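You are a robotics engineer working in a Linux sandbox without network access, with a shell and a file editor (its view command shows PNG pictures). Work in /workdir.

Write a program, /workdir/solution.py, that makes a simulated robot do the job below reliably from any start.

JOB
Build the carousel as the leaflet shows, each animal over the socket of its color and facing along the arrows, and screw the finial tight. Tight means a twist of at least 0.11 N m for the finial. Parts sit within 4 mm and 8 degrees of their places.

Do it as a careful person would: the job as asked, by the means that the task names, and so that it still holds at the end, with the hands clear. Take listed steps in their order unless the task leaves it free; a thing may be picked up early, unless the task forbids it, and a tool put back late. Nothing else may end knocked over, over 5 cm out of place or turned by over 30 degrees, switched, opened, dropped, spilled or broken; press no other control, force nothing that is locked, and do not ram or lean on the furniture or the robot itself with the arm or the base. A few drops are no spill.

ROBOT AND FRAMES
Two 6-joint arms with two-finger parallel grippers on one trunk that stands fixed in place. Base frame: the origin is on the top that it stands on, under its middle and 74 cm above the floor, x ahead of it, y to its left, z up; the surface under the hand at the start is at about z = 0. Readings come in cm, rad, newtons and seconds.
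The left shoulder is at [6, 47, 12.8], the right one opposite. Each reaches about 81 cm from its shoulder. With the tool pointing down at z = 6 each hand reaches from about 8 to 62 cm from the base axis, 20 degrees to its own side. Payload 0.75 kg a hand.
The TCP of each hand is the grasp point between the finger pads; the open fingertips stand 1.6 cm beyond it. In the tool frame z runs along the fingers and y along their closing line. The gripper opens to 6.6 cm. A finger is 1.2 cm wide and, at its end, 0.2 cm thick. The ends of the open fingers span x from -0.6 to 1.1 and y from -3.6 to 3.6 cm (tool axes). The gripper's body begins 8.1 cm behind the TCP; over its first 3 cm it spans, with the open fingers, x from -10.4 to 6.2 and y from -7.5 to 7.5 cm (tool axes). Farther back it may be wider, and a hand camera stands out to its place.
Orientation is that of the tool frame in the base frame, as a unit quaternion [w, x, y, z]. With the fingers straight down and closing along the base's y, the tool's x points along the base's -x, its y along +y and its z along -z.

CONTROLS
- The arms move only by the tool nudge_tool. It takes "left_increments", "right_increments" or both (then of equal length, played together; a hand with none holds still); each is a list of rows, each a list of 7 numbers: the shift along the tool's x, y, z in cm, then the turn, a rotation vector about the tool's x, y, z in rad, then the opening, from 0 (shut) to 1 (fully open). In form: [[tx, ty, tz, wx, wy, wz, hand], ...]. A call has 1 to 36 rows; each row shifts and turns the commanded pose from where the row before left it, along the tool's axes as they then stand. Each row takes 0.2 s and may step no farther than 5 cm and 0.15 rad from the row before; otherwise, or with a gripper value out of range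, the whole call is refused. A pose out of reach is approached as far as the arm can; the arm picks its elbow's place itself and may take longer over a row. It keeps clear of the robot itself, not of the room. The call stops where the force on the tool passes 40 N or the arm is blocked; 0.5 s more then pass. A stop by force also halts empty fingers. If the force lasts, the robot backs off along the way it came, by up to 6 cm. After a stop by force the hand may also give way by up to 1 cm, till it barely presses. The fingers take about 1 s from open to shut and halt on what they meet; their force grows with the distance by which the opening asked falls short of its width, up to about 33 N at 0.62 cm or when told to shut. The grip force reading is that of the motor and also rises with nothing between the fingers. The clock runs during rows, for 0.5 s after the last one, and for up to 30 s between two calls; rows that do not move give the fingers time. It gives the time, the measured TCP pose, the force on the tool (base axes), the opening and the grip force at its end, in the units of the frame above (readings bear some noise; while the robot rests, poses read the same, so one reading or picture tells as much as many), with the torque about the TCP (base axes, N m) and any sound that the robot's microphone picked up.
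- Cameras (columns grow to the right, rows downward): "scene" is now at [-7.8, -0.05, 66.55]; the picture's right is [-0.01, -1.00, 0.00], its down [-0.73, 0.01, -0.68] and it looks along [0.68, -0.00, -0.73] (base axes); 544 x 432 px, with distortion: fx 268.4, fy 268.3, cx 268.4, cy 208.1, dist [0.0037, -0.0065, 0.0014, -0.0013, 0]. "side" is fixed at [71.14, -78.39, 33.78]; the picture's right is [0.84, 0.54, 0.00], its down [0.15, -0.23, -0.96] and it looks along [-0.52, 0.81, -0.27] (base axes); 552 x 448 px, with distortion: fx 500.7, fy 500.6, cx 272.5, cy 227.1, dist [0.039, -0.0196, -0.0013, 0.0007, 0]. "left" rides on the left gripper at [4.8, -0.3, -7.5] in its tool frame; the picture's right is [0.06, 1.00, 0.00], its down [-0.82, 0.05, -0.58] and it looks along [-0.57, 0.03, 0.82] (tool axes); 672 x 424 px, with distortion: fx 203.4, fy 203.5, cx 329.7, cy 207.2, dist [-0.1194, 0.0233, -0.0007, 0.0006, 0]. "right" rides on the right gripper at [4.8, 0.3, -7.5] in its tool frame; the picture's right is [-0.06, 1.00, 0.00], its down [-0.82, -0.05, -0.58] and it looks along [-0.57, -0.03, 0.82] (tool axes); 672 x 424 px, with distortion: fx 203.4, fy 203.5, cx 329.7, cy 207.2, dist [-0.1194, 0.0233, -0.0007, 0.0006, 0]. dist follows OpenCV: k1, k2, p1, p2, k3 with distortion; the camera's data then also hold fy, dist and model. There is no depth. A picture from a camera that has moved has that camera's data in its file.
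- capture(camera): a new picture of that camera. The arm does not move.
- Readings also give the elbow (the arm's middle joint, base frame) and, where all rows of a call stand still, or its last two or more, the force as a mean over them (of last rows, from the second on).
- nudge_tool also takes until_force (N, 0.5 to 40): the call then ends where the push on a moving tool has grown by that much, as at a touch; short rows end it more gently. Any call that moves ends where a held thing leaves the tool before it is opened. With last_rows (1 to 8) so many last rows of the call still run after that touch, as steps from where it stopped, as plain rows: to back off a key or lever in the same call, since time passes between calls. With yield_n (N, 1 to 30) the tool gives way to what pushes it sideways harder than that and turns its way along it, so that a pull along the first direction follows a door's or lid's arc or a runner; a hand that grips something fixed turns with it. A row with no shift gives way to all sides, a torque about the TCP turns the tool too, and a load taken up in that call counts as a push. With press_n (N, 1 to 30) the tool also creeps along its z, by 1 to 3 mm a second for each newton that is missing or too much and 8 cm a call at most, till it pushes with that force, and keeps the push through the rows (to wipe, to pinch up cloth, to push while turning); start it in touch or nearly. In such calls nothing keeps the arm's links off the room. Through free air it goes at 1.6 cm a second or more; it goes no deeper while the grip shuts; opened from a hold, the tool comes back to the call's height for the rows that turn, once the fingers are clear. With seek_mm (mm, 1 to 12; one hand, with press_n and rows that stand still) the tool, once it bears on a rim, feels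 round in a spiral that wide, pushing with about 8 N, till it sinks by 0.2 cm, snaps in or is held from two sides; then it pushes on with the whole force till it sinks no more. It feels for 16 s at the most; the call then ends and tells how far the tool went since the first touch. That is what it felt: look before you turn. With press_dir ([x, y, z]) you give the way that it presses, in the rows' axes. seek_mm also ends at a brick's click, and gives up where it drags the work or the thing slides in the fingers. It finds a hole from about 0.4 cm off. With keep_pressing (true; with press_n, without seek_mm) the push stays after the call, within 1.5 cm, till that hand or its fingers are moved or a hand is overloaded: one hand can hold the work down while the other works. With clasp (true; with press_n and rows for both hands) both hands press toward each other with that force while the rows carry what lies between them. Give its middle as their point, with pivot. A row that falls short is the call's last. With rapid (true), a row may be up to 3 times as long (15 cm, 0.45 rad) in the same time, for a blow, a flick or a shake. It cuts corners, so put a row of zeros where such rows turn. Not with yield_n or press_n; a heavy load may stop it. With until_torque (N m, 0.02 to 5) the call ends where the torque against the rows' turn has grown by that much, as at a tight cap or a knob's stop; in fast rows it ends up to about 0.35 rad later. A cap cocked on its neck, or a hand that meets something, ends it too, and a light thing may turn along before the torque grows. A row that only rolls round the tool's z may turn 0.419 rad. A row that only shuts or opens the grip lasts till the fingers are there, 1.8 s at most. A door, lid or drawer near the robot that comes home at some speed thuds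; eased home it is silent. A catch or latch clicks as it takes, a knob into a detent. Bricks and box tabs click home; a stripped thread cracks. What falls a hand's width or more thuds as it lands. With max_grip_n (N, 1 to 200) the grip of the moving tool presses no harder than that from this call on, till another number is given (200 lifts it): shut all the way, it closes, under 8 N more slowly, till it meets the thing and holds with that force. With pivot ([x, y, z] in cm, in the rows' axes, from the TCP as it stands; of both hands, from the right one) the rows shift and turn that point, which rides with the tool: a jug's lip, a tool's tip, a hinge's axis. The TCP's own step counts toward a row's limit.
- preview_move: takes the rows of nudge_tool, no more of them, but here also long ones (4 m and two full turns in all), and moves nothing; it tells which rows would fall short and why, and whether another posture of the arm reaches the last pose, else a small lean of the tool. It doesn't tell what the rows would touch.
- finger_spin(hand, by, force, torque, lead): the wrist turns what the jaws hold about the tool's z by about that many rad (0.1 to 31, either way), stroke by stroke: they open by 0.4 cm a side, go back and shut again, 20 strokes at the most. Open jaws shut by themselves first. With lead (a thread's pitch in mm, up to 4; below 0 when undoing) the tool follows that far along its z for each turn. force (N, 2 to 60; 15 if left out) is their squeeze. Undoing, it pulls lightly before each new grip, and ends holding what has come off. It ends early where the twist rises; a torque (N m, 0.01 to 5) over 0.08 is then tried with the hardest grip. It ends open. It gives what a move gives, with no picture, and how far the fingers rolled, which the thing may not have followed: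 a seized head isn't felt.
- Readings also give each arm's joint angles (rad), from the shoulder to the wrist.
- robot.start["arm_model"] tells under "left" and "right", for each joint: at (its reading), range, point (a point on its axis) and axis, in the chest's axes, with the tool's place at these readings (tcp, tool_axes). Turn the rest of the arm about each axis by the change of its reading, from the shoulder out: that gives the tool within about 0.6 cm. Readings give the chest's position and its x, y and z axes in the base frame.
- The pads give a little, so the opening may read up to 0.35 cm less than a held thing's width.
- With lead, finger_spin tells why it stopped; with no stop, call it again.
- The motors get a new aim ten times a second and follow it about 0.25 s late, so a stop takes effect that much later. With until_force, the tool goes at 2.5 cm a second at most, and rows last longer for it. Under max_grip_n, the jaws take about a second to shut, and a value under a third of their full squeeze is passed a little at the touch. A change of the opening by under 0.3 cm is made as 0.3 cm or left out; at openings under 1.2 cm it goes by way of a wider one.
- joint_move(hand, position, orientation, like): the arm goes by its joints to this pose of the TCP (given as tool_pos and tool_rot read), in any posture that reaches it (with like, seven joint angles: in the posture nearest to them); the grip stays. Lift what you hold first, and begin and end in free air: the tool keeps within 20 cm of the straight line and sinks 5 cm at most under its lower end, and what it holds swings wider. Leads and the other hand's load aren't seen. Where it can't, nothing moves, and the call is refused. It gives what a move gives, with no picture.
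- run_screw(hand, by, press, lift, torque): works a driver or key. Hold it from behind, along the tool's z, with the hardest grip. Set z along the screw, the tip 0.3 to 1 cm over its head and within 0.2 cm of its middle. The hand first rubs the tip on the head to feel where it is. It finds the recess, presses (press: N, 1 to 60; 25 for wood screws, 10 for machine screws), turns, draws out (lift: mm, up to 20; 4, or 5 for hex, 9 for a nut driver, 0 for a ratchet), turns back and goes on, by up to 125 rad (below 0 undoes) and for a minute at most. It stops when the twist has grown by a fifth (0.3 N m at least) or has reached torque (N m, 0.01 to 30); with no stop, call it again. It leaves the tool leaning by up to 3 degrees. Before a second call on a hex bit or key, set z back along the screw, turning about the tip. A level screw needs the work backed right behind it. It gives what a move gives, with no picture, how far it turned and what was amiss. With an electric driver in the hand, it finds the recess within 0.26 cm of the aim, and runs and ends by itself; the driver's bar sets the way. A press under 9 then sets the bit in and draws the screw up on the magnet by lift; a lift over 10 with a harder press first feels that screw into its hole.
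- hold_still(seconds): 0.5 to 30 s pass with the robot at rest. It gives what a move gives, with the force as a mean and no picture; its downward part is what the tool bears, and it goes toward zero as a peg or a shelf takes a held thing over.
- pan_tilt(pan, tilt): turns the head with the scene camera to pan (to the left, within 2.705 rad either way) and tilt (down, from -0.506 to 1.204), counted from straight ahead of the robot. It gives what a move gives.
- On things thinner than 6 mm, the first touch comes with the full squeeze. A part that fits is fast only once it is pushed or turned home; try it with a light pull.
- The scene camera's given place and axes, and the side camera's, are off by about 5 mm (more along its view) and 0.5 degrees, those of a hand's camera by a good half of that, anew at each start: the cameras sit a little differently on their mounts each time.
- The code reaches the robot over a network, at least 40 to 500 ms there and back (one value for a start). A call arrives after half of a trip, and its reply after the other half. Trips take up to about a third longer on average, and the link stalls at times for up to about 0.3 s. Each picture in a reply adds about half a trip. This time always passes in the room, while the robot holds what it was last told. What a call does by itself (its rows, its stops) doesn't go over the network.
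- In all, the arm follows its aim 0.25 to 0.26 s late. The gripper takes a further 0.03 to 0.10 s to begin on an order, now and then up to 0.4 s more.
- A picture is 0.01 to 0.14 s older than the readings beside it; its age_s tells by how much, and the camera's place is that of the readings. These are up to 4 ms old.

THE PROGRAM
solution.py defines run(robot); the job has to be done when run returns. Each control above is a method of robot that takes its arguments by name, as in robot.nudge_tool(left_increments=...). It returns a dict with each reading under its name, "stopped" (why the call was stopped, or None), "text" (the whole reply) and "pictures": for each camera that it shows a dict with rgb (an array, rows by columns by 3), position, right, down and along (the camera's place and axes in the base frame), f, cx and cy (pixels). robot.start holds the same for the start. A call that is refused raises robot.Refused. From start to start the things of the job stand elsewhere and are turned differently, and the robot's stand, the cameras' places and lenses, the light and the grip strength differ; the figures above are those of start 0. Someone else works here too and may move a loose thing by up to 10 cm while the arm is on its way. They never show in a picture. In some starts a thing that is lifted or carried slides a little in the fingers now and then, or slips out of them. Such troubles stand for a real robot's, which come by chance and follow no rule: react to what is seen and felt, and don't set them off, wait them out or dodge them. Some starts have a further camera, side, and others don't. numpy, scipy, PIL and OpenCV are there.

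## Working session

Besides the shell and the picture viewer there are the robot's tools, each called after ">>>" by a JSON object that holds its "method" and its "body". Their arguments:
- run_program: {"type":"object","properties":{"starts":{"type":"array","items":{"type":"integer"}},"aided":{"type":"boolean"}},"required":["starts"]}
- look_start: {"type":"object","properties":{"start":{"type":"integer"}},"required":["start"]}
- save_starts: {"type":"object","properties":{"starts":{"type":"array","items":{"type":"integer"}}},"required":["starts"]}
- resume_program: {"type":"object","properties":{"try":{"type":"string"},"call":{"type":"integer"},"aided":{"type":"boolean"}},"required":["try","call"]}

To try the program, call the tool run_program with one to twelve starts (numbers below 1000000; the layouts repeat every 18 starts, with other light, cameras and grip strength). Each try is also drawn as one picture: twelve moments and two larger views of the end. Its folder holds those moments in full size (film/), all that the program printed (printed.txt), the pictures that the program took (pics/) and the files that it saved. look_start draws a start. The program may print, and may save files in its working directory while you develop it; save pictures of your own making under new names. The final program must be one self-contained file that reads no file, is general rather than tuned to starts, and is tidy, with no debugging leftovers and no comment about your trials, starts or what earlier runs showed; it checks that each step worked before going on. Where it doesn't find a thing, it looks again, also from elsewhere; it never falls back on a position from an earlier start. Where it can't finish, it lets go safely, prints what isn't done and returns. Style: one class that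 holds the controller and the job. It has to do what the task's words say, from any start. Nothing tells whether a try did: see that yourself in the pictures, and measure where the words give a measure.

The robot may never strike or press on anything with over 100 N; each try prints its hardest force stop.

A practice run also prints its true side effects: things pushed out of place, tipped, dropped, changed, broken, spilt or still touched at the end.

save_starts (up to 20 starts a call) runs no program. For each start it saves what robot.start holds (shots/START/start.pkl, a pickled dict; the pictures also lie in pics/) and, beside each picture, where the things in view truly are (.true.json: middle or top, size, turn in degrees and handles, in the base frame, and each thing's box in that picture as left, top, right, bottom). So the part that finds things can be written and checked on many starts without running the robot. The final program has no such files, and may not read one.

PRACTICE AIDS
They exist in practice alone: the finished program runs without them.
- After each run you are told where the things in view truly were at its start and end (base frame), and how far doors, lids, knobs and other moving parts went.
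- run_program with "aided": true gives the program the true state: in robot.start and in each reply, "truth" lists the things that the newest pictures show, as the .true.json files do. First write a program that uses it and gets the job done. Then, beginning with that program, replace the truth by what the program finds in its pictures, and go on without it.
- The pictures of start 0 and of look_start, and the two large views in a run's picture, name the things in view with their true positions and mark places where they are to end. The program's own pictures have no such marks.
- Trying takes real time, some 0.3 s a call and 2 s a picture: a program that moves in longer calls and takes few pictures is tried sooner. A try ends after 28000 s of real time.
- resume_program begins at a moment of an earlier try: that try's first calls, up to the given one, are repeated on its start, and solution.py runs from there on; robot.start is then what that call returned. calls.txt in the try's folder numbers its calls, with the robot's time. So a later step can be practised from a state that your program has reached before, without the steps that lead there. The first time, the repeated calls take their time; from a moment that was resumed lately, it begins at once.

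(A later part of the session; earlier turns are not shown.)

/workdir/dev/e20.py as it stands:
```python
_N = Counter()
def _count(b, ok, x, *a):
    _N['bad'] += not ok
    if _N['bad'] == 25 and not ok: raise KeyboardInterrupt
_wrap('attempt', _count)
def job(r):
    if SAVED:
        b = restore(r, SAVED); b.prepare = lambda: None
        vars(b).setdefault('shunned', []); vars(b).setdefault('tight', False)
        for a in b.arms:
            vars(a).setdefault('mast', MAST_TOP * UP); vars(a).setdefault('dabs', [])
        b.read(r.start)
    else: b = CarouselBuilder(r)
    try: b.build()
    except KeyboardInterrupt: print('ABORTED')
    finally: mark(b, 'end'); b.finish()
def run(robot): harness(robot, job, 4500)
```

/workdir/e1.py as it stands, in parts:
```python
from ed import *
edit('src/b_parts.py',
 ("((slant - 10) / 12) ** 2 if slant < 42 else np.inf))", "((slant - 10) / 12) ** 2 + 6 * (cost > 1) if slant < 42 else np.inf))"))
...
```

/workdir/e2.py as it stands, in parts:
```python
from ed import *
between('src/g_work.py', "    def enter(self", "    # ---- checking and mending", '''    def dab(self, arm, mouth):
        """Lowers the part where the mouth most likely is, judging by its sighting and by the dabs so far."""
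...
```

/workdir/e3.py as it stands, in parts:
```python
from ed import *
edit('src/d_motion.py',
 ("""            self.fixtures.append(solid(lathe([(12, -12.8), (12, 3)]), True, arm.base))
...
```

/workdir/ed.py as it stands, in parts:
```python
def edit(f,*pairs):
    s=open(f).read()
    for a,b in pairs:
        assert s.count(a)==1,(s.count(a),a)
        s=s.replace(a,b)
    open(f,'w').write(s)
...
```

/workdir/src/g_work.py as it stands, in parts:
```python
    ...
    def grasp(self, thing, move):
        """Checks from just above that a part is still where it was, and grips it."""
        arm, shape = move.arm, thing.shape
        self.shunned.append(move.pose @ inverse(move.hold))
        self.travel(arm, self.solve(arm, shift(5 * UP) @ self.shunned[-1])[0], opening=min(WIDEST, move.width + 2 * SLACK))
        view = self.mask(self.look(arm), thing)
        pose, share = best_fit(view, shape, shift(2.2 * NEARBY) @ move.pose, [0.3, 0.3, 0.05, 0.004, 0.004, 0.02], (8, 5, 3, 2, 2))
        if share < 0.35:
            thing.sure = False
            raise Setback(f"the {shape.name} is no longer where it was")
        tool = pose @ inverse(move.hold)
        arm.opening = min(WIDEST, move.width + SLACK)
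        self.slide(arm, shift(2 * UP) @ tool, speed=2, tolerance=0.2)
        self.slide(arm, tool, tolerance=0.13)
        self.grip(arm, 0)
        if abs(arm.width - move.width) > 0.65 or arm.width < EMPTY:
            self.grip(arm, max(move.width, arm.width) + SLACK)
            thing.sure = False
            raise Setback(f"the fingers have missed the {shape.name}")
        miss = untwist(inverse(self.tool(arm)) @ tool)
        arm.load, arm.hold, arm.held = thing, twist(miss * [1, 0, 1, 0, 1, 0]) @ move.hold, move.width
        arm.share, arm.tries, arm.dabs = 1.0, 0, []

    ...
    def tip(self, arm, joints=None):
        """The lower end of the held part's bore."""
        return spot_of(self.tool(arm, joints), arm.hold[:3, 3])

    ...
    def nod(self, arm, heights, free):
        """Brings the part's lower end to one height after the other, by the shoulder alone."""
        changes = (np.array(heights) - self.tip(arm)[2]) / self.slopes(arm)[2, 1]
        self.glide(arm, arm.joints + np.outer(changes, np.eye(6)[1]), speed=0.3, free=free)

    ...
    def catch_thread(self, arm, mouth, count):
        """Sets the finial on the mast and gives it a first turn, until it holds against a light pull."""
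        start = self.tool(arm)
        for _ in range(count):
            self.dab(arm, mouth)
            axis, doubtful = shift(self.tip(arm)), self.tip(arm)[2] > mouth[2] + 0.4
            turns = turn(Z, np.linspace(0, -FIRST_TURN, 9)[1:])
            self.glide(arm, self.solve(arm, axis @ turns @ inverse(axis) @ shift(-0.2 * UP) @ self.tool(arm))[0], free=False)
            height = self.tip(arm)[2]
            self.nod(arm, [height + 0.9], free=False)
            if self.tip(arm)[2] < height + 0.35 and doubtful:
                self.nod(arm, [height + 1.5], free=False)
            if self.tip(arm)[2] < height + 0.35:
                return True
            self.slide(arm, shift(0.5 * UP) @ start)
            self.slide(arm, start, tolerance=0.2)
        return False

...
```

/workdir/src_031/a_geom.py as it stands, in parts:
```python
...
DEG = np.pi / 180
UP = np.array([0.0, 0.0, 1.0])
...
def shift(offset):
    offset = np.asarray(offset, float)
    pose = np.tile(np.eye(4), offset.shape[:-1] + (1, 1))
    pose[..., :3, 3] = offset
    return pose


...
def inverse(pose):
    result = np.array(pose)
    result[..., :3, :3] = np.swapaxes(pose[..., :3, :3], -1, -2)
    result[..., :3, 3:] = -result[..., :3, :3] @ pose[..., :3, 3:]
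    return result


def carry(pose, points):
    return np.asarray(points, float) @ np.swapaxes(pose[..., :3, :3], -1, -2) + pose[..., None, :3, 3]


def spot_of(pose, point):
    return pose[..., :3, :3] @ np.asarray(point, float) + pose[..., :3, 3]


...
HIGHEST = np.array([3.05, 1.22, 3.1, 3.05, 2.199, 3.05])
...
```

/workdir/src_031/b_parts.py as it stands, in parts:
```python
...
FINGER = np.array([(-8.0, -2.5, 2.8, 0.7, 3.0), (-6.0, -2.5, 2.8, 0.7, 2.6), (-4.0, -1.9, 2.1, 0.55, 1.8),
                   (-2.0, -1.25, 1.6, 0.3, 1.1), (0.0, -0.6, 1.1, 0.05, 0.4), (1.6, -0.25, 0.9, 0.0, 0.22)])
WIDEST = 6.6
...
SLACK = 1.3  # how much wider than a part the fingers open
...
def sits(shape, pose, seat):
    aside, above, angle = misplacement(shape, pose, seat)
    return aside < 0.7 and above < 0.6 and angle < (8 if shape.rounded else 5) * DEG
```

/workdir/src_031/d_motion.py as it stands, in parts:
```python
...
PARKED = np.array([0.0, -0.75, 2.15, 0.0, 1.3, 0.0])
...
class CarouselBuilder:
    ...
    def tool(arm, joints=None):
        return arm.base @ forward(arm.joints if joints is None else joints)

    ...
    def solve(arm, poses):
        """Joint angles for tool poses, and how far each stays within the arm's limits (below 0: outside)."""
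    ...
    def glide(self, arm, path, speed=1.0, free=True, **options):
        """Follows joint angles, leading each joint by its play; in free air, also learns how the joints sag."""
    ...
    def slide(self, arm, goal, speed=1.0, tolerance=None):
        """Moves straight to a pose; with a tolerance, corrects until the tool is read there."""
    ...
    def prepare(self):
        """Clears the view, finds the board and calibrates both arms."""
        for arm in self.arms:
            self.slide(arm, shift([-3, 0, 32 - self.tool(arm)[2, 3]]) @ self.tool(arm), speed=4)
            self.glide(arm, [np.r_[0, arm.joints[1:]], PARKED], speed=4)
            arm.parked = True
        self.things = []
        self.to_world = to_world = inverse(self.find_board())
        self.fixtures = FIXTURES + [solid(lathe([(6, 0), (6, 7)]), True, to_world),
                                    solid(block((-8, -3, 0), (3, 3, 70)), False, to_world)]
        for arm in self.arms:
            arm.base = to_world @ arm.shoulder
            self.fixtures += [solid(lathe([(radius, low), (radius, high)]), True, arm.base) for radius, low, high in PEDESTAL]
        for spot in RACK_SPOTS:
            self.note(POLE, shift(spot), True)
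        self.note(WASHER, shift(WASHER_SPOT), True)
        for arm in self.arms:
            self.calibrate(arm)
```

```bash
cd /workdir && python3 - <<'E'
from ed import *
edit('src/g_work.py',
("""        tool = pose @ inverse(move.hold)
        arm.opening = min(WIDEST, move.width + SLACK)
        self.slide(arm, shift(2 * UP) @ tool, speed=2, tolerance=0.2)
""","""        tool = pose @ inverse(move.hold)
        way = UP - tool[:3, 1] * tool[2, 1]  # upward, yet midway between the fingers
        height = np.clip(carry(pose, shape.corners)[:, 2].max() + 0.4 - spot_of(tool, FINGER[-1, 0] * UP)[2], 2, 4.5)
        arm.opening = min(WIDEST, move.width + SLACK)
        self.slide(arm, shift(height * way / way[2]) @ tool, speed=2, tolerance=0.2)
"""),
("""            if self.tip(arm)[2] < height + 0.35 and doubtful:
                self.nod(arm, [height + 1.5], free=False)
            if self.tip(arm)[2] < height + 0.35:
                return True
""","""            rise = self.tip(arm)[2] - height
            if rise < 0.35 and (doubtful or rise > 0.15):
                self.nod(arm, [height + 1.5], free=False)
            if self.tip(arm)[2] < height + 0.35:
                return True
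"""))
edit('src/d_motion.py',
("""            self.slide(arm, shift([-3, 0, 32 - self.tool(arm)[2, 3]]) @ self.tool(arm), speed=4)
            self.glide(arm, [np.r_[0, arm.joints[1:]], PARKED], speed=4)
""","""            lifted = self.solve(arm, shift([-3, 0, 32 - self.tool(arm)[2, 3]]) @ self.tool(arm))[0]
            lifted = np.minimum(lifted, HIGHEST - 0.1)
            self.glide(arm, [lifted, np.r_[0, lifted[1:]], PARKED], speed=4)
"""))
E
grep -h "enter" runs/03*/trace.txt | head -0; ls runs | tail -40; for r in runs/02[89]* runs/03*; do awk '/-- finial/{f=1} /-- tighten/{f=0} f&&/enter/{print FILENAME, $0}' $r/trace.txt; done | cut -c1-260
```

```text
025_start14
026_start14
027_start10
028_start0
028_start1
028_start10
028_start12
028_start13
028_start14
028_start16
028_start3
028_start4
028_start7
028_start9
029_start19
029_start20
029_start21
029_start23
029_start24
029_start25
029_start26
029_start29
029_start31
029_start32
029_start33
029_start35
030_start24
031_start24
032_start36
032_start38
032_start39
032_start40
032_start41
032_start42
032_start44
032_start45
032_start47
032_start48
032_start51
032_start53
runs/028_start0/trace.txt   enter True [-1.4 0.4 2.0] [-1.3 1.1 2.3]
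runs/028_start1/trace.txt   enter True [-1.2 -0.9 1.2] [-2.6 -1.2 1.4]
runs/028_start10/trace.txt   enter True [-1.3 -1.6 2.7] [-3.0 -2.8 3.1]
runs/028_start12/trace.txt   enter True [-0.9 1.1 1.4] [-0.6 2.1 1.2]
runs/028_start13/trace.txt   enter True [-0.8 -1.1 2.8] [-1.7 -1.9 2.3]
runs/028_start14/trace.txt   enter True [-0.0 1.0 1.3] [-1.6 3.0 5.1] [0.4 0.5 3.9] [-1.0 2.0 15.3] [-1.4 -3.9 8.4] [-3.7 -2.0 11.9] [0.7 -1.2 -6.2] [4.1 1.7 -8.5]
runs/028_start16/trace.txt   enter True [1.1 3.0 1.8] [1.1 6.5 10.7] [-1.0 2.2 2.2] [-1.5 2.6 1.7]
runs/028_start4/trace.txt   enter True [-1.1 0.9 3.0] [-2.0 0.8 3.0]
runs/028_start7/trace.txt   enter True [-1.2 0.9 2.5] [-4.5 -1.4 2.8]
runs/028_start9/trace.txt   enter True [0.2 -2.0 2.9] [-1.6 -3.3 3.0]
runs/029_start19/trace.txt   enter True [-0.4 0.3 2.7] [0.0 1.2 2.3]
runs/029_start20/trace.txt   enter False [0.0 1.1 -0.8] [2.7 2.8 5.1] [-0.9 0.7 -2.1] [-1.0 0.9 8.9] [-0.7 -0.3 -1.7] [0.5 0.0 2.9] [0.3 -0.9 -1.0] [0.4 0.6 8.9] [0.6 0.8 -1.8] [1.2 1.0 7.2]
runs/029_start20/trace.txt   enter False [0.0 -0.1 -2.9] [-2.5 -0.0 5.3] [-1.2 0.3 -3.1] [-0.0 1.1 4.3] [-0.3 -0.4 -5.4] [0.6 1.1 3.6] [-0.9 -0.1 -7.1] [-0.9 0.3 2.5] [-1.6 0.4 -4.4] [-3.3 0.1 4.6]
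runs/029_start20/trace.txt   enter False [-0.4 1.4 -6.8] [-1.1 3.3 7.8] [0.0 1.6 -4.5] [-3.0 2.5 6.2] [0.3 0.5 -4.2] [-0.6 2.2 6.4] [0.6 0.8 -6.8] [1.4 1.7 0.0] [0.1 1.0 -3.6] [-2.0 2.1 5.5]
runs/029_start20/trace.txt   enter False [-0.3 1.2 -4.6] [0.0 5.5 7.5] [1.2 1.2 -6.8] [1.1 1.4 4.0] [0.4 0.7 -6.2] [0.0 1.6 5.0] [0.0 0.5 -7.0] [-0.9 2.5 -0.5] [-0.5 0.2 -6.6] [-3.9 1.8 6.2]
runs/029_start20/trace.txt   enter False [-0.7 -0.1 -5.7] [-3.0 2.9 7.0] [0.8 1.0 -5.9] [0.8 6.1 7.9] [0.5 0.5 -6.6] [1.9 2.2 3.3] [-1.2 0.5 -3.9] [-3.2 4.1 7.2] [-1.2 1.0 -6.7] [-2.8 3.9 1.2]
runs/029_start21/trace.txt   enter True [-0.6 0.6 1.8] [-1.1 1.8 2.2]
runs/029_start23/trace.txt   enter True [-1.1 1.4 2.6] [-1.2 2.2 2.7]
runs/029_start25/trace.txt   enter True [-1.0 -0.1 2.6] [-3.1 1.5 2.7]
runs/029_start26/trace.txt   enter True [-1.4 1.4 1.6] [-2.0 1.6 1.3]
runs/029_start29/trace.txt   enter True [-1.4 0.1 3.0] [-2.9 -0.4 3.4]
runs/029_start31/trace.txt   enter False [-0.9 0.2 6.5] [-3.6 -1.4 15.8] [1.6 -1.5 6.3] [1.1 -3.2 14.6] [-0.3 0.5 6.0] [1.4 2.5 15.2] [0.1 1.4 6.2] [0.9 -0.0 20.1] [-2.0 -2.2 6.1] [-1.8 -1.3 18.4]
runs/029_start31/trace.txt   enter True [0.0 -0.7 2.8] [-1.9 -0.4 2.6]
runs/029_start32/trace.txt   enter True [-0.7 0.3 2.3] [-2.8 4.3 3.4]
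runs/029_start33/trace.txt   enter True [-0.6 0.3 3.6] [-4.3 0.7 2.6]
runs/029_start35/trace.txt   enter True [-0.0 -0.7 2.5] [-0.6 -1.4 2.1]
runs/031_start24/trace.txt   enter True [-0.9 0.1 3.2] [-2.4 0.2 3.2]
runs/032_start36/trace.txt   enter True [-1.2 1.7 2.1] [-1.7 3.6 1.9]
runs/032_start38/trace.txt   enter True [-1.6 1.2 1.5] [-3.4 2.9 1.4]
runs/032_start39/trace.txt   enter True [-0.7 0.1 1.0] [-0.9 1.5 0.9]
runs/032_start40/trace.txt   enter True [1.0 -0.6 2.7] [-0.8 0.2 2.4]
runs/032_start41/trace.txt   enter True [-0.3 0.8 2.0] [-0.8 2.2 2.5]
runs/032_start42/trace.txt   enter True [0.9 1.0 3.1] [-1.6 0.1 4.2]
runs/032_start44/trace.txt   enter True [0.8 -1.7 1.5] [-0.2 -1.9 1.0]
runs/032_start45/trace.txt   enter True [-1.2 0.1 1.7] [-0.2 -0.1 4.4]
runs/032_start45/trace.txt   enter True [-0.1 -1.6 3.2] [2.2 -2.5 9.7] [-0.6 0.3 2.7] [0.3 0.7 1.2]
runs/032_start47/trace.txt   enter True [-1.5 -0.3 3.4] [-2.9 -0.0 4.4]
runs/032_start48/trace.txt   enter True [-0.8 0.6 1.6] [-1.0 1.7 1.6]
runs/032_start51/trace.txt   enter True [2.2 1.5 3.1] [0.1 0.5 2.3]
runs/032_start53/trace.txt   enter True [-0.9 0.2 2.1] [-1.4 0.4 10.2] [0.7 -2.0 1.1] [-0.2 -3.7 1.1]
```

```bash
cd /workdir && python3 - <<'E'
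from ed import *
edit('src/b_parts.py',("(8 if shape.rounded else 5) * DEG","(8 if shape.rounded else 4.5) * DEG"))
E
python3 build.py dev/e20.py; (time timeout 550 python3 t21.py 0) 2>&1 | tail -15; rm -rf src_033; cp -r src src_033
```

```text
Setback: the finial is not tight on the ring
Setback: the finial is not tight on the ring
Setback: the finial is not tight on the ring
Setback: the finial is not tight on the ring
Not done: screwing the finial tight
2138 3706.0

real	0m28.759s
user	0m33.802s
sys	0m0.811s
```

>>> {"method": "run_program", "body": {"starts": [54,55,57,60,61,64,66,67,68,69,70,63], "aided": true}}

```text
start 54: the program ran to its end; ended at 1595 s after 1072 calls; force stops 0; side effects: none; picture: runs/033_start54/film.png
truly, at the start (base frame, cm): brass washer middle [26.0, 17.0, 2.2], turned -90.0 degrees; carousel platform middle [43.5, 26.5, 2.7], turned -70.0 degrees; column drum middle [51.8, 1.9, 3.0], turned 95.0 degrees; column drum middle [49.9, -2.6, 3.0], turned 5.0 degrees; striped canopy middle [40.7, -16.7, 3.3], turned 7.0 degrees; crown ring middle [54.5, -30.6, 1.2], turned 152.0 degrees; carousel pole middle [29.0, 41.0, 5.8], turned -90.0 degrees; short bead middle [24.3, -23.7, 1.8], turned -170.0 degrees; wooden duck middle [32.6, -35.2, 3.1], turned -50.0 degrees; carousel pole middle [35.0, 41.0, 5.8], turned -90.0 degrees; long bead middle [21.1, -7.0, 1.4], turned 125.0 degrees; wooden whale middle [29.5, 30.0, 2.8], turned 101.0 degrees; carousel pole middle [41.0, 41.0, 5.8], turned -90.0 degrees; short bead middle [46.8, -36.1, 1.8], turned -2.0 degrees; wooden rabbit middle [24.6, 39.3, 3.2], turned 97.0 degrees; carousel pole middle [47.0, 41.0, 5.8], turned -90.0 degrees
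truly, at the end (base frame, cm): brass washer middle [34.5, 4.7, 3.6], turned 172.0 degrees; carousel platform middle [34.4, 4.6, 5.3], turned -177.0 degrees; column drum middle [34.4, 4.6, 8.6], turned 85.0 degrees; column drum middle [34.4, 4.6, 12.2], turned 17.0 degrees; striped canopy middle [34.4, 4.6, 16.1], turned -53.0 degrees; crown ring middle [34.4, 4.6, 18.8], turned -163.0 degrees; carousel pole middle [28.7, 4.3, 9.2], turned -5.0 degrees; short bead middle [34.1, 10.4, 6.6], turned -102.0 degrees; wooden duck middle [34.1, 10.5, 9.1], turned -172.0 degrees; carousel pole middle [34.8, -1.2, 9.2], turned 5.0 degrees; long bead middle [28.7, 4.3, 7.4], turned 104.0 degrees; wooden whale middle [28.7, 4.2, 10.4], turned -87.0 degrees; carousel pole middle [40.2, 4.9, 9.2], turned -100.0 degrees; short bead middle [34.7, -1.2, 6.6], turned 99.0 degrees; wooden rabbit middle [34.8, -1.2, 9.2], turned 0.0 degrees; carousel pole middle [34.1, 10.4, 9.2], turned -127.0 degrees
Setback: the washer does not go in
Setback: the platform does not go in
Setback: the pole does not go in
The carousel is built, and the finial is tight.
calls 1072 clock 1594.5 cpu 49

start 55: the program ran to its end; ended at 1652 s after 1048 calls; force stops 0; side effects: none; picture: runs/033_start55/film.png
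truly, at the start (base frame, cm): brass washer middle [26.0, 17.0, 2.2], turned -90.0 degrees; carousel platform middle [43.5, 26.5, 2.7], turned -70.0 degrees; column drum middle [49.2, 0.0, 3.0], turned -90.0 degrees; column drum middle [51.3, 10.9, 3.0], turned -161.0 degrees; striped canopy middle [41.8, -16.7, 3.3], turned -167.0 degrees; crown ring middle [54.4, -34.2, 1.2], turned 106.0 degrees; carousel pole middle [29.0, 41.0, 5.8], turned -90.0 degrees; short bead middle [22.8, -34.1, 1.8], turned -52.0 degrees; wooden duck middle [18.6, -4.1, 0.8], turned 65.0 degrees; carousel pole middle [35.0, 41.0, 5.8], turned -90.0 degrees; long bead middle [26.7, -25.5, 2.6], turned 18.0 degrees; wooden whale middle [20.4, 16.2, 1.9], turned -49.0 degrees; carousel pole middle [41.0, 41.0, 5.8], turned -90.0 degrees; short bead middle [46.9, -40.6, 0.6], turned 45.0 degrees; wooden rabbit middle [24.9, 31.6, 3.2], turned 143.0 degrees; carousel pole middle [47.0, 41.0, 5.8], turned -90.0 degrees
truly, at the end (base frame, cm): brass washer middle [34.6, 4.6, 3.6], turned -9.0 degrees; carousel platform middle [34.6, 4.6, 5.3], turned -173.0 degrees; column drum middle [34.5, 4.6, 8.6], turned -45.0 degrees; column drum middle [34.5, 4.6, 12.2], turned -106.0 degrees; striped canopy middle [34.5, 4.6, 16.1], turned -113.0 degrees; crown ring middle [34.6, 4.6, 18.8], turned 149.0 degrees; carousel pole middle [28.8, 3.9, 9.2], turned -103.0 degrees; short bead middle [33.9, 10.4, 6.6], turned -178.0 degrees; wooden duck middle [33.9, 10.3, 9.1], turned -173.0 degrees; carousel pole middle [35.3, -1.1, 9.2], turned -13.0 degrees; long bead middle [40.3, 5.5, 7.4], turned -17.0 degrees; wooden whale middle [28.8, 3.8, 10.4], turned -85.0 degrees; carousel pole middle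 [40.4, 5.5, 9.2], turned -100.0 degrees; short bead middle [35.3, -1.0, 6.6], turned -80.0 degrees; wooden rabbit middle [35.3, -1.0, 9.2], turned 6.0 degrees; carousel pole middle [33.8, 10.4, 9.2], turned -128.0 degrees
Setback: the long bead is no longer where it was
Setback: the long bead does not go in
Setback: the rabbit does not show in its place
 straighten rabbit 692 [0.9 -0.1 1.5 0.0 -0.0 -5.2]
Setback: the crown ring does not go in
The carousel is built, and the finial is tight.
calls 1048 clock 1652.2 cpu 55

start 57: the program ran to its end; ended at 1847 s after 1006 calls; force stops 0; side effects: none; picture: runs/033_start57/film.png
truly, at the start (base frame, cm): brass washer middle [26.0, 17.0, 2.2], turned -90.0 degrees; carousel platform middle [42.1, 25.1, 2.7], turned 93.0 degrees; column drum middle [52.3, -4.6, 3.0], turned 87.0 degrees; column drum middle [48.5, 3.5, 3.0], turned -96.0 degrees; striped canopy middle [43.5, -17.5, 3.3], turned -90.0 degrees; crown ring middle [46.9, -32.5, 1.8], turned -18.0 degrees; carousel pole middle [29.0, 41.0, 5.8], turned -90.0 degrees; short bead middle [16.9, -30.9, 0.6], turned 179.0 degrees; wooden duck middle [31.0, -30.1, 3.1], turned 169.0 degrees; carousel pole middle [35.0, 41.0, 5.8], turned -90.0 degrees; long bead middle [22.8, -27.3, 2.6], turned -139.0 degrees; wooden whale middle [20.8, -1.9, 1.6], turned 71.0 degrees; carousel pole middle [41.0, 41.0, 5.8], turned -90.0 degrees; short bead middle [41.9, -34.0, 1.8], turned -19.0 degrees; wooden rabbit middle [19.2, 41.1, 2.0], turned -133.0 degrees; carousel pole middle [47.0, 41.0, 5.8], turned -90.0 degrees
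truly, at the end (base frame, cm): brass washer middle [34.5, 4.6, 3.6], turned -23.0 degrees; carousel platform middle [34.5, 4.6, 5.3], turned -6.0 degrees; column drum middle [34.5, 4.6, 8.6], turned 119.0 degrees; column drum middle [34.5, 4.7, 12.2], turned -62.0 degrees; striped canopy middle [34.5, 4.7, 16.1], turned -119.0 degrees; crown ring middle [34.5, 4.7, 18.8], turned 86.0 degrees; carousel pole middle [40.4, 3.9, 9.2], turned 100.0 degrees; short bead middle [34.0, -1.1, 6.6], turned -48.0 degrees; wooden duck middle [34.1, -1.1, 9.1], turned -8.0 degrees; carousel pole middle [35.1, 10.4, 9.2], turned 0.0 degrees; long bead middle [28.7, 5.2, 7.4], turned 97.0 degrees; wooden whale middle [40.5, 3.9, 10.4], turned 85.0 degrees; carousel pole middle [28.7, 5.2, 9.2], turned -32.0 degrees; short bead middle [35.1, 10.4, 6.6], turned 154.0 degrees; wooden rabbit middle [35.2, 10.3, 9.2], turned 174.0 degrees; carousel pole middle [34.0, -1.1, 9.2], turned -142.0 degrees
Setback: the short bead does not go in
Setback: the left arm stopped: short of its goal
The carousel is built, and the finial is tight.
calls 1006 clock 1846.7 cpu 55

start 60: the program ran to its end; ended at 3198 s after 1669 calls; force stops 0; side effects: none; picture: runs/033_start60/film.png
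truly, at the start (base frame, cm): brass washer middle [26.0, 12.0, 2.2], turned -90.0 degrees; carousel platform middle [43.5, 21.5, 2.7], turned -70.0 degrees; column drum middle [49.1, 5.4, 3.0], turned -13.0 degrees; column drum middle [48.5, -0.6, 3.0], turned 0.0 degrees; striped canopy middle [43.5, -22.5, 3.3], turned -90.0 degrees; crown ring middle [36.8, -43.3, 1.3], turned 20.0 degrees; carousel pole middle [29.0, 36.0, 5.8], turned -90.0 degrees; short bead middle [30.6, -31.3, 1.8], turned -4.0 degrees; wooden duck middle [20.0, -12.2, 0.8], turned -64.0 degrees; carousel pole middle [35.0, 36.0, 5.8], turned -90.0 degrees; long bead middle [20.4, -31.9, 1.4], turned 81.0 degrees; wooden whale middle [26.9, 43.9, 0.8], turned -21.0 degrees; carousel pole middle [41.0, 36.0, 5.8], turned -90.0 degrees; short bead middle [54.7, -39.5, 0.6], turned 166.0 degrees; wooden rabbit middle [17.9, 13.0, 2.0], turned 12.0 degrees; carousel pole middle [47.0, 36.0, 5.8], turned -90.0 degrees
truly, at the end (base frame, cm): brass washer middle [33.0, -1.8, 4.0], turned 4.0 degrees; carousel platform middle [33.0, -1.7, 5.7], turned 145.0 degrees; column drum middle [33.2, -1.6, 9.0], turned -7.0 degrees; column drum middle [33.3, -1.4, 12.6], turned -12.0 degrees; striped canopy middle [43.5, -22.5, 3.3], turned -90.0 degrees; crown ring middle [36.8, -43.3, 1.2], turned 16.0 degrees; carousel pole middle [28.6, 1.9, 9.7], turned -112.0 degrees; short bead middle [36.5, 3.1, 6.7], turned 30.0 degrees; wooden duck middle [36.6, 3.1, 9.2], turned 172.0 degrees; carousel pole middle [29.9, -6.2, 9.9], turned -73.0 degrees; long bead middle [28.4, 1.8, 7.9], turned -101.0 degrees; wooden whale middle [26.9, 43.9, 0.8], turned -21.0 degrees; carousel pole middle [54.7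, 2.7, 0.4], turned 180.0 degrees; short bead middle [29.7, -6.4, 7.4], turned 37.0 degrees; wooden rabbit middle [29.7, -6.3, 9.9], turned 0.0 degrees; carousel pole middle [36.7, 3.1, 9.3], turned -152.0 degrees
Setback: the pole does not go in
Setback: the long bead does not go in
Setback: the rabbit does not go in
Setback: the pole does not show in its place
Setback: the pole is not in view
Setback: the pole does not show in its place
Setback: the pole does not show in its place
Setback: the pole is not in view
Setback: the pole is not in view
Setback: the pole is not in view
Setback: the pole is not in view
Setback: the pole is not in view
Setback: the pole is not in view
Setback: the pole is not in view
Setback: the pole is not in view
Setback: the pole is not in view
Setback: the pole is not in view
Setback: the pole is not in view
Setback: the pole is not in view
Not done: the pole at the green socket
Not done: the long bead at the green socket
Not done: the snail at the green socket
Not done: the whale at the blue socket
Not done: the canopy
Not done: the crown ring
Not done: the finial
Not done: screwing the finial tight
calls 1669 clock 3198.1 cpu 135

start 61: the program ran to its end; ended at 2146 s after 1330 calls; force stops 0; side effects: none; picture: runs/033_start61/film.png
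truly, at the start (base frame, cm): brass washer middle [26.0, 17.0, 2.2], turned -90.0 degrees; carousel platform middle [43.5, 26.5, 2.7], turned -70.0 degrees; column drum middle [52.1, -0.7, 3.0], turned -90.0 degrees; column drum middle [49.2, 9.0, 3.0], turned -90.0 degrees; striped canopy middle [41.5, -17.7, 3.3], turned -176.0 degrees; crown ring middle [41.0, -38.2, 1.3], turned -166.0 degrees; carousel pole middle [29.0, 41.0, 5.8], turned -90.0 degrees; short bead middle [27.6, -21.2, 1.8], turned 79.0 degrees; wooden duck middle [20.3, -20.8, 1.9], turned 51.0 degrees; carousel pole middle [35.0, 41.0, 5.8], turned -90.0 degrees; long bead middle [22.8, -13.4, 2.6], turned -114.0 degrees; wooden whale middle [16.7, 22.9, 1.6], turned 104.0 degrees; carousel pole middle [41.0, 41.0, 5.8], turned -90.0 degrees; short bead middle [36.9, -31.2, 1.8], turned 148.0 degrees; wooden rabbit middle [18.8, 36.8, 0.8], turned -99.0 degrees; carousel pole middle [47.0, 41.0, 5.8], turned -90.0 degrees
truly, at the end (base frame, cm): brass washer middle [34.5, 4.7, 3.6], turned 163.0 degrees; carousel platform middle [34.5, 4.7, 5.3], turned 173.0 degrees; column drum middle [34.5, 4.7, 8.6], turned -107.0 degrees; column drum middle [34.5, 4.7, 12.2], turned -110.0 degrees; striped canopy middle [34.5, 4.7, 16.1], turned -125.0 degrees; crown ring middle [34.5, 4.7, 18.8], turned -29.0 degrees; carousel pole middle [28.7, 5.5, 9.2], turned -112.0 degrees; short bead middle [35.2, 10.5, 6.6], turned 46.0 degrees; wooden duck middle [35.2, 10.4, 9.1], turned 174.0 degrees; carousel pole middle [33.7, -1.0, 9.2], turned -167.0 degrees; long bead middle [28.7, 5.5, 7.4], turned -74.0 degrees; wooden whale middle [28.7, 5.5, 10.4], turned -96.0 degrees; carousel pole middle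 [40.2, 4.0, 9.2], turned 132.0 degrees; short bead middle [33.8, -1.0, 6.6], turned 64.0 degrees; wooden rabbit middle [33.7, -1.0, 9.2], turned -8.0 degrees; carousel pole middle [35.2, 10.5, 9.2], turned -141.0 degrees
Setback: the pole does not go in
Setback: the short bead does not go in
Setback: the crown ring does not go in
Setback: the crown ring does not go in
Setback: the crown ring does not go in
Setback: the crown ring does not go in
The carousel is built, and the finial is tight.
calls 1330 clock 2146.0 cpu 59

start 64: the program ran to its end; ended at 2005 s after 1175 calls; force stops 0; side effects: none; picture: runs/033_start64/film.png
truly, at the start (base frame, cm): brass washer middle [21.0, 12.0, 2.2], turned -90.0 degrees; carousel platform middle [38.5, 21.5, 2.7], turned -70.0 degrees; column drum middle [41.6, -4.9, 3.0], turned -126.0 degrees; column drum middle [42.2, 2.4, 3.0], turned 125.0 degrees; striped canopy middle [38.5, -22.5, 3.3], turned -90.0 degrees; crown ring middle [43.1, -38.6, 1.8], turned -178.0 degrees; carousel pole middle [24.0, 36.0, 5.8], turned -90.0 degrees; short bead middle [25.7, -40.4, 1.8], turned -72.0 degrees; wooden duck middle [17.7, -36.2, 3.1], turned 2.0 degrees; carousel pole middle [30.0, 36.0, 5.8], turned -90.0 degrees; long bead middle [12.5, -35.8, 0.9], turned -178.0 degrees; wooden whale middle [11.8, 11.6, 1.6], turned 63.0 degrees; carousel pole middle [36.0, 36.0, 5.8], turned -90.0 degrees; short bead middle [38.0, -43.7, 0.6], turned 87.0 degrees; wooden rabbit middle [12.6, -3.3, 2.0], turned 39.0 degrees; carousel pole middle [42.0, 36.0, 5.8], turned -90.0 degrees
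truly, at the end (base frame, cm): brass washer middle [29.4, -0.5, 3.6], turned -79.0 degrees; carousel platform middle [29.3, -0.6, 5.3], turned 167.0 degrees; column drum middle [29.3, -0.6, 8.6], turned -126.0 degrees; column drum middle [29.3, -0.5, 12.2], turned 105.0 degrees; striped canopy middle [29.3, -0.6, 16.1], turned -158.0 degrees; crown ring middle [29.3, -0.6, 18.8], turned 130.0 degrees; carousel pole middle [23.7, 0.7, 9.2], turned 166.0 degrees; short bead middle [30.6, 5.0, 6.6], turned 119.0 degrees; wooden duck middle [30.7, 5.0, 9.1], turned 171.0 degrees; carousel pole middle [28.0, -6.2, 9.2], turned 7.0 degrees; long bead middle [23.7, 0.7, 7.4], turned -7.0 degrees; wooden whale middle [23.7, 0.7, 10.4], turned -104.0 degrees; carousel pole middle [35.1, -1.8, 9.2], turned -100.0 degrees; short bead middle [28.0, -6.2, 6.6], turned 6.0 degrees; wooden rabbit middle [27.9, -6.1, 9.2], turned -8.0 degrees; carousel pole middle [30.6, 5.1, 9.2], turned -54.0 degrees
Setback: the washer does not go in
Setback: the yellow drum does not go in
Setback: the pole does not go in
Setback: the crown ring does not go in
The carousel is built, and the finial is tight.
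calls 1175 clock 2005.3 cpu 55

start 66: the program ran to its end; ended at 1788 s after 1016 calls; force stops 0; side effects: none; picture: runs/033_start66/film.png
truly, at the start (base frame, cm): brass washer middle [26.0, 17.0, 2.2], turned -90.0 degrees; carousel platform middle [40.2, 26.5, 2.7], turned -83.0 degrees; column drum middle [46.7, 4.0, 3.0], turned 52.0 degrees; column drum middle [47.5, 9.8, 3.0], turned -157.0 degrees; striped canopy middle [43.5, -17.5, 3.3], turned -90.0 degrees; crown ring middle [49.2, -34.7, 1.8], turned 22.0 degrees; carousel pole middle [29.0, 41.0, 5.8], turned -90.0 degrees; short bead middle [23.4, -30.8, 1.8], turned -177.0 degrees; wooden duck middle [21.0, -20.2, 2.5], turned -36.0 degrees; carousel pole middle [35.0, 41.0, 5.8], turned -90.0 degrees; long bead middle [16.8, -14.8, 1.4], turned 52.0 degrees; wooden whale middle [18.6, 28.3, 1.6], turned -89.0 degrees; carousel pole middle [41.0, 41.0, 5.8], turned -90.0 degrees; short bead middle [38.1, -32.0, 1.8], turned -90.0 degrees; wooden rabbit middle [18.8, 10.5, 2.0], turned 128.0 degrees; carousel pole middle [47.0, 41.0, 5.8], turned -90.0 degrees
truly, at the end (base frame, cm): brass washer middle [34.7, 4.6, 3.6], turned 168.0 degrees; carousel platform middle [34.7, 4.6, 5.3], turned -18.0 degrees; column drum middle [34.7, 4.6, 8.6], turned 66.0 degrees; column drum middle [34.7, 4.6, 12.2], turned -118.0 degrees; striped canopy middle [34.7, 4.6, 16.1], turned -135.0 degrees; crown ring middle [34.7, 4.6, 18.8], turned -22.0 degrees; carousel pole middle [40.2, 2.8, 9.2], turned -97.0 degrees; short bead middle [32.9, -0.9, 6.6], turned 19.0 degrees; wooden duck middle [32.9, -1.0, 9.1], turned -14.0 degrees; carousel pole middle [36.5, 10.2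, 9.2], turned -106.0 degrees; long bead middle [40.2, 2.8, 7.4], turned 40.0 degrees; wooden whale middle [40.3, 2.7, 10.4], turned 74.0 degrees; carousel pole middle [29.2, 6.4, 9.2], turned -35.0 degrees; short bead middle [36.5, 10.2, 6.6], turned -169.0 degrees; wooden rabbit middle [36.5, 10.1, 9.2], turned 163.0 degrees; carousel pole middle [32.9, -0.9, 9.2], turned -149.0 degrees
Setback: the teal drum does not go in
Setback: the pole does not show in its place
The carousel is built, and the finial is tight.
calls 1016 clock 1787.5 cpu 53

start 67: the program ran to its end; ended at 1617 s after 1092 calls; force stops 0; side effects: none; picture: runs/033_start67/film.png
truly, at the start (base frame, cm): brass washer middle [21.0, 12.0, 2.2], turned -90.0 degrees; carousel platform middle [38.5, 21.5, 2.7], turned -70.0 degrees; column drum middle [44.3, -8.8, 3.0], turned -67.0 degrees; column drum middle [45.8, 7.5, 3.0], turned 31.0 degrees; striped canopy middle [36.4, -21.3, 3.3], turned -88.0 degrees; crown ring middle [46.9, -39.7, 1.8], turned -59.0 degrees; carousel pole middle [24.0, 36.0, 5.8], turned -90.0 degrees; short bead middle [18.5, -16.2, 1.8], turned 165.0 degrees; wooden duck middle [28.7, -41.8, 3.1], turned -88.0 degrees; carousel pole middle [30.0, 36.0, 5.8], turned -90.0 degrees; long bead middle [23.9, -40.3, 2.6], turned -27.0 degrees; wooden whale middle [12.7, 4.2, 0.8], turned -104.0 degrees; carousel pole middle [36.0, 36.0, 5.8], turned -90.0 degrees; short bead middle [30.4, -34.7, 1.8], turned 2.0 degrees; wooden rabbit middle [22.3, 20.4, 3.2], turned -65.0 degrees; carousel pole middle [42.0, 36.0, 5.8], turned -90.0 degrees
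truly, at the end (base frame, cm): brass washer middle [29.3, -0.5, 3.6], turned -76.0 degrees; carousel platform middle [29.3, -0.5, 5.3], turned -14.0 degrees; column drum middle [29.3, -0.5, 8.6], turned -92.0 degrees; column drum middle [29.4, -0.5, 12.2], turned 13.0 degrees; striped canopy middle [29.4, -0.5, 16.1], turned 8.0 degrees; crown ring middle [29.4, -0.5, 18.8], turned 13.0 degrees; carousel pole middle [34.9, -1.9, 9.2], turned -74.0 degrees; short bead middle [27.9, -6.1, 6.6], turned -147.0 degrees; wooden duck middle [28.0, -6.0, 9.1], turned -14.0 degrees; carousel pole middle [30.7, 5.1, 9.2], turned -113.0 degrees; long bead middle [34.9, -1.8, 7.4], turned 170.0 degrees; wooden whale middle [34.9, -1.9, 10.4], turned 76.0 degrees; carousel pole middle [23.7, 0.9, 9.2], turned -30.0 degrees; short bead middle [30.8, 5.1, 6.6], turned 54.0 degrees; wooden rabbit middle [30.8, 5.0, 9.2], turned 165.0 degrees; carousel pole middle [27.9, -6.1, 9.2], turned -29.0 degrees
Setback: the pole does not go in
Setback: the short bead does not go in
Setback: the crown ring does not go in
The carousel is built, and the finial is tight.
calls 1092 clock 1616.5 cpu 69

start 68: the program ran to its end; ended at 1856 s after 1179 calls; force stops 0; side effects: none; picture: runs/033_start68/film.png
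truly, at the start (base frame, cm): brass washer middle [26.0, 17.0, 2.2], turned -90.0 degrees; carousel platform middle [43.5, 26.5, 2.7], turned -70.0 degrees; column drum middle [51.7, 10.4, 3.0], turned 164.0 degrees; column drum middle [49.3, 5.2, 3.0], turned 105.0 degrees; striped canopy middle [43.5, -17.5, 3.3], turned -90.0 degrees; crown ring middle [46.1, -38.3, 1.3], turned 94.0 degrees; carousel pole middle [29.0, 41.0, 5.8], turned -90.0 degrees; short bead middle [17.2, -21.2, 0.6], turned 140.0 degrees; wooden duck middle [25.2, -25.9, 3.1], turned -80.0 degrees; carousel pole middle [35.0, 41.0, 5.8], turned -90.0 degrees; long bead middle [16.5, -7.5, 1.4], turned -74.0 degrees; wooden whale middle [23.5, 21.8, 2.8], turned 175.0 degrees; carousel pole middle [41.0, 41.0, 5.8], turned -90.0 degrees; short bead middle [58.2, -29.3, 0.6], turned 62.0 degrees; wooden rabbit middle [19.7, 41.7, 0.8], turned -115.0 degrees; carousel pole middle [47.0, 41.0, 5.8], turned -90.0 degrees
truly, at the end (base frame, cm): brass washer middle [34.5, 4.7, 3.6], turned 173.0 degrees; carousel platform middle [34.5, 4.8, 5.3], turned 172.0 degrees; column drum middle [34.5, 4.8, 8.6], turned 165.0 degrees; column drum middle [34.5, 4.8, 12.2], turned 111.0 degrees; striped canopy middle [34.5, 4.8, 16.1], turned -34.0 degrees; crown ring middle [34.5, 4.8, 18.8], turned 112.0 degrees; carousel pole middle [28.9, 5.6, 9.2], turned -18.0 degrees; short bead middle [35.3, 10.5, 6.6], turned -102.0 degrees; wooden duck middle [35.3, 10.6, 9.1], turned 172.0 degrees; carousel pole middle [33.7, -0.9, 9.2], turned -156.0 degrees; long bead middle [28.8, 5.6, 7.4], turned 16.0 degrees; wooden whale middle [28.9, 5.6, 10.4], turned -97.0 degrees; carousel pole middle [40.1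, 4.1, 9.2], turned 140.0 degrees; short bead middle [33.7, -0.9, 6.6], turned 109.0 degrees; wooden rabbit middle [33.6, -1.0, 9.2], turned -7.0 degrees; carousel pole middle [35.3, 10.5, 9.2], turned -35.0 degrees
Setback: the washer does not go in
Setback: the pole does not go in
Setback: the pole does not go in
Setback: the pole does not go in
The carousel is built, and the finial is tight.
calls 1179 clock 1856.0 cpu 72

start 69: the program ran to its end; ended at 1798 s after 1061 calls; force stops 0; side effects: none; picture: runs/033_start69/film.png
truly, at the start (base frame, cm): brass washer middle [26.0, 17.0, 2.2], turned -90.0 degrees; carousel platform middle [43.5, 26.5, 2.7], turned -70.0 degrees; column drum middle [50.2, -5.4, 3.0], turned 39.0 degrees; column drum middle [46.7, 11.2, 3.0], turned -128.0 degrees; striped canopy middle [43.5, -17.5, 3.3], turned -90.0 degrees; crown ring middle [36.5, -38.8, 1.3], turned -1.0 degrees; carousel pole middle [29.0, 41.0, 5.8], turned -90.0 degrees; short bead middle [15.5, -35.2, 0.6], turned -24.0 degrees; wooden duck middle [29.2, -30.0, 3.1], turned 144.0 degrees; carousel pole middle [35.0, 41.0, 5.8], turned -90.0 degrees; long bead middle [22.8, -25.9, 2.6], turned -101.0 degrees; wooden whale middle [20.1, 7.0, 0.8], turned 93.0 degrees; carousel pole middle [41.0, 41.0, 5.8], turned -90.0 degrees; short bead middle [36.3, -29.9, 1.8], turned 165.0 degrees; wooden rabbit middle [25.0, 23.8, 3.2], turned -130.0 degrees; carousel pole middle [47.0, 41.0, 5.8], turned -90.0 degrees
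truly, at the end (base frame, cm): brass washer middle [34.4, 4.6, 3.6], turned 171.0 degrees; carousel platform middle [34.4, 4.6, 5.3], turned -178.0 degrees; column drum middle [34.5, 4.6, 8.6], turned 70.0 degrees; column drum middle [34.5, 4.6, 12.2], turned -54.0 degrees; striped canopy middle [34.5, 4.6, 16.1], turned -41.0 degrees; crown ring middle [34.5, 4.6, 18.8], turned -166.0 degrees; carousel pole middle [28.6, 4.4, 9.2], turned -171.0 degrees; short bead middle [34.3, 10.3, 6.6], turned 88.0 degrees; wooden duck middle [34.3, 10.3, 9.1], turned -178.0 degrees; carousel pole middle [34.6, -1.2, 9.2], turned -16.0 degrees; long bead middle [28.7, 4.4, 7.4], turned -23.0 degrees; wooden whale middle [28.7, 4.4, 10.4], turned -87.0 degrees; carousel pole middle [40.2, 4.8, 9.2], turned -106.0 degrees; short bead middle [34.6, -1.2, 6.6], turned 69.0 degrees; wooden rabbit middle [34.6, -1.3, 9.2], turned -1.0 degrees; carousel pole middle [34.3, 10.3, 9.2], turned 121.0 degrees
Setback: the teal drum does not go in
Setback: the rabbit does not go in
Setback: the rabbit does not go in
Setback: the crown ring does not go in
The carousel is built, and the finial is tight.
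calls 1061 clock 1797.5 cpu 54

start 70: the program ran to its end; ended at 1594 s after 979 calls; force stops 0; side effects: none; picture: runs/033_start70/film.png
truly, at the start (base frame, cm): brass washer middle [26.0, 17.0, 2.2], turned -90.0 degrees; carousel platform middle [43.5, 26.5, 2.7], turned -70.0 degrees; column drum middle [49.2, 0.0, 3.0], turned -90.0 degrees; column drum middle [49.0, 5.9, 3.0], turned -130.0 degrees; striped canopy middle [43.5, -17.5, 3.3], turned -90.0 degrees; crown ring middle [44.4, -38.3, 1.2], turned 16.0 degrees; carousel pole middle [29.0, 41.0, 5.8], turned -90.0 degrees; short bead middle [18.0, -36.1, 0.6], turned 10.0 degrees; wooden duck middle [19.8, -9.3, 1.9], turned -179.0 degrees; carousel pole middle [35.0, 41.0, 5.8], turned -90.0 degrees; long bead middle [24.2, -30.9, 2.6], turned -62.0 degrees; wooden whale middle [17.4, 29.3, 1.6], turned -25.0 degrees; carousel pole middle [41.0, 41.0, 5.8], turned -90.0 degrees; short bead middle [38.9, -35.9, 1.8], turned -62.0 degrees; wooden rabbit middle [25.7, 24.0, 3.2], turned -111.0 degrees; carousel pole middle [47.0, 41.0, 5.8], turned -90.0 degrees
truly, at the end (base frame, cm): brass washer middle [34.8, 4.4, 3.6], turned 151.0 degrees; carousel platform middle [34.7, 4.4, 5.3], turned 154.0 degrees; column drum middle [34.7, 4.3, 8.6], turned -53.0 degrees; column drum middle [34.7, 4.4, 12.2], turned -108.0 degrees; striped canopy middle [34.8, 4.3, 16.1], turned -129.0 degrees; crown ring middle [34.8, 4.3, 18.8], turned 168.0 degrees; carousel pole middle [29.5, 7.0, 9.2], turned 153.0 degrees; short bead middle [37.3, 9.5, 6.6], turned -74.0 degrees; wooden duck middle [37.2, 9.5, 9.1], turned 153.0 degrees; carousel pole middle [32.2, -0.8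, 9.2], turned -30.0 degrees; long bead middle [29.6, 6.9, 7.4], turned 179.0 degrees; wooden whale middle [29.6, 7.0, 10.4], turned -114.0 degrees; carousel pole middle [39.9, 1.8, 9.2], turned -132.0 degrees; short bead middle [32.2, -0.8, 6.6], turned 70.0 degrees; wooden rabbit middle [32.2, -0.8, 9.2], turned -28.0 degrees; carousel pole middle [37.3, 9.5, 9.2], turned 100.0 degrees
The carousel is built, and the finial is tight.
calls 979 clock 1593.6 cpu 50

start 63: the program ran to its end; ended at 2439 s after 1196 calls; force stops 0; side effects: none; picture: runs/033_start63/film.png
truly, at the start (base frame, cm): brass washer middle [21.0, 12.0, 2.2], turned -90.0 degrees; carousel platform middle [38.5, 21.5, 2.7], turned -70.0 degrees; column drum middle [46.9, -7.2, 3.0], turned 162.0 degrees; column drum middle [44.1, 5.4, 3.0], turned -90.0 degrees; striped canopy middle [38.5, -22.5, 3.3], turned -90.0 degrees; crown ring middle [46.4, -40.3, 1.8], turned 48.0 degrees; carousel pole middle [24.0, 36.0, 5.8], turned -90.0 degrees; short bead middle [15.1, -9.9, 0.6], turned -91.0 degrees; wooden duck middle [28.6, -38.3, 3.1], turned -117.0 degrees; carousel pole middle [30.0, 36.0, 5.8], turned -90.0 degrees; long bead middle [17.7, -5.7, 2.6], turned -118.0 degrees; wooden whale middle [15.2, 1.8, 1.6], turned -52.0 degrees; carousel pole middle [36.0, 36.0, 5.8], turned -90.0 degrees; short bead middle [40.9, -33.9, 1.8], turned 91.0 degrees; wooden rabbit middle [21.7, 32.0, 3.2], turned 16.0 degrees; carousel pole middle [42.0, 36.0, 5.8], turned -90.0 degrees
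truly, at the end (base frame, cm): brass washer middle [29.6, -0.4, 3.6], turned -22.0 degrees; carousel platform middle [29.7, -0.4, 5.3], turned 177.0 degrees; column drum middle [29.7, -0.4, 8.6], turned -113.0 degrees; column drum middle [29.7, -0.4, 12.2], turned -90.0 degrees; striped canopy middle [38.5, -22.5, 3.3], turned -90.0 degrees; crown ring middle [46.4, -40.3, 1.8], turned 48.0 degrees; carousel pole middle [23.9, -0.1, 9.2], turned -3.0 degrees; short bead middle [30.0, 5.3, 6.6], turned -23.0 degrees; wooden duck middle [28.6, -38.2, 3.1], turned -117.0 degrees; carousel pole middle [29.4, -6.2, 9.2], turned 3.0 degrees; long bead middle [17.7, -5.7, 2.6], turned -118.0 degrees; wooden whale middle [15.2, 1.8, 1.6], turned -52.0 degrees; carousel pole middle [35.5, -0.7, 9.2], turned -103.0 degrees; short bead middle [33.3, -0.6, 5.2], turned -104.0 degrees; wooden rabbit middle [21.7, 32.0, 3.2], turned 16.0 degrees; carousel pole middle [30.0, 5.4, 9.2], turned -34.0 degrees
Setback: the teal drum does not go in
Setback: the short bead does not go in
Setback: the short bead does not go in
Setback: the short bead does not show in its place
Setback: the short bead is not in view
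Setback: the short bead is not in view
Setback: the short bead is not in view
Setback: the short bead is not in view
Setback: the short bead is not in view
Setback: the short bead is not in view
Setback: the short bead is not in view
Setback: the short bead is not in view
Setback: the short bead is not in view
Setback: the short bead is not in view
Setback: the short bead is not in view
Setback: the short bead is not in view
Setback: the short bead is not in view
Setback: the short bead is not in view
Setback: the short bead is not in view
Not done: the short bead at the pink socket
Not done: the long bead at the green socket
Not done: the long bead at the blue socket
Not done: the rabbit at the pink socket
Not done: the duck at the yellow socket
Not done: the snail at the green socket
Not done: the whale at the blue socket
Not done: the canopy
Not done: the crown ring
Not done: the finial
Not done: screwing the finial tight
calls 1196 clock 2438.9 cpu 76
```

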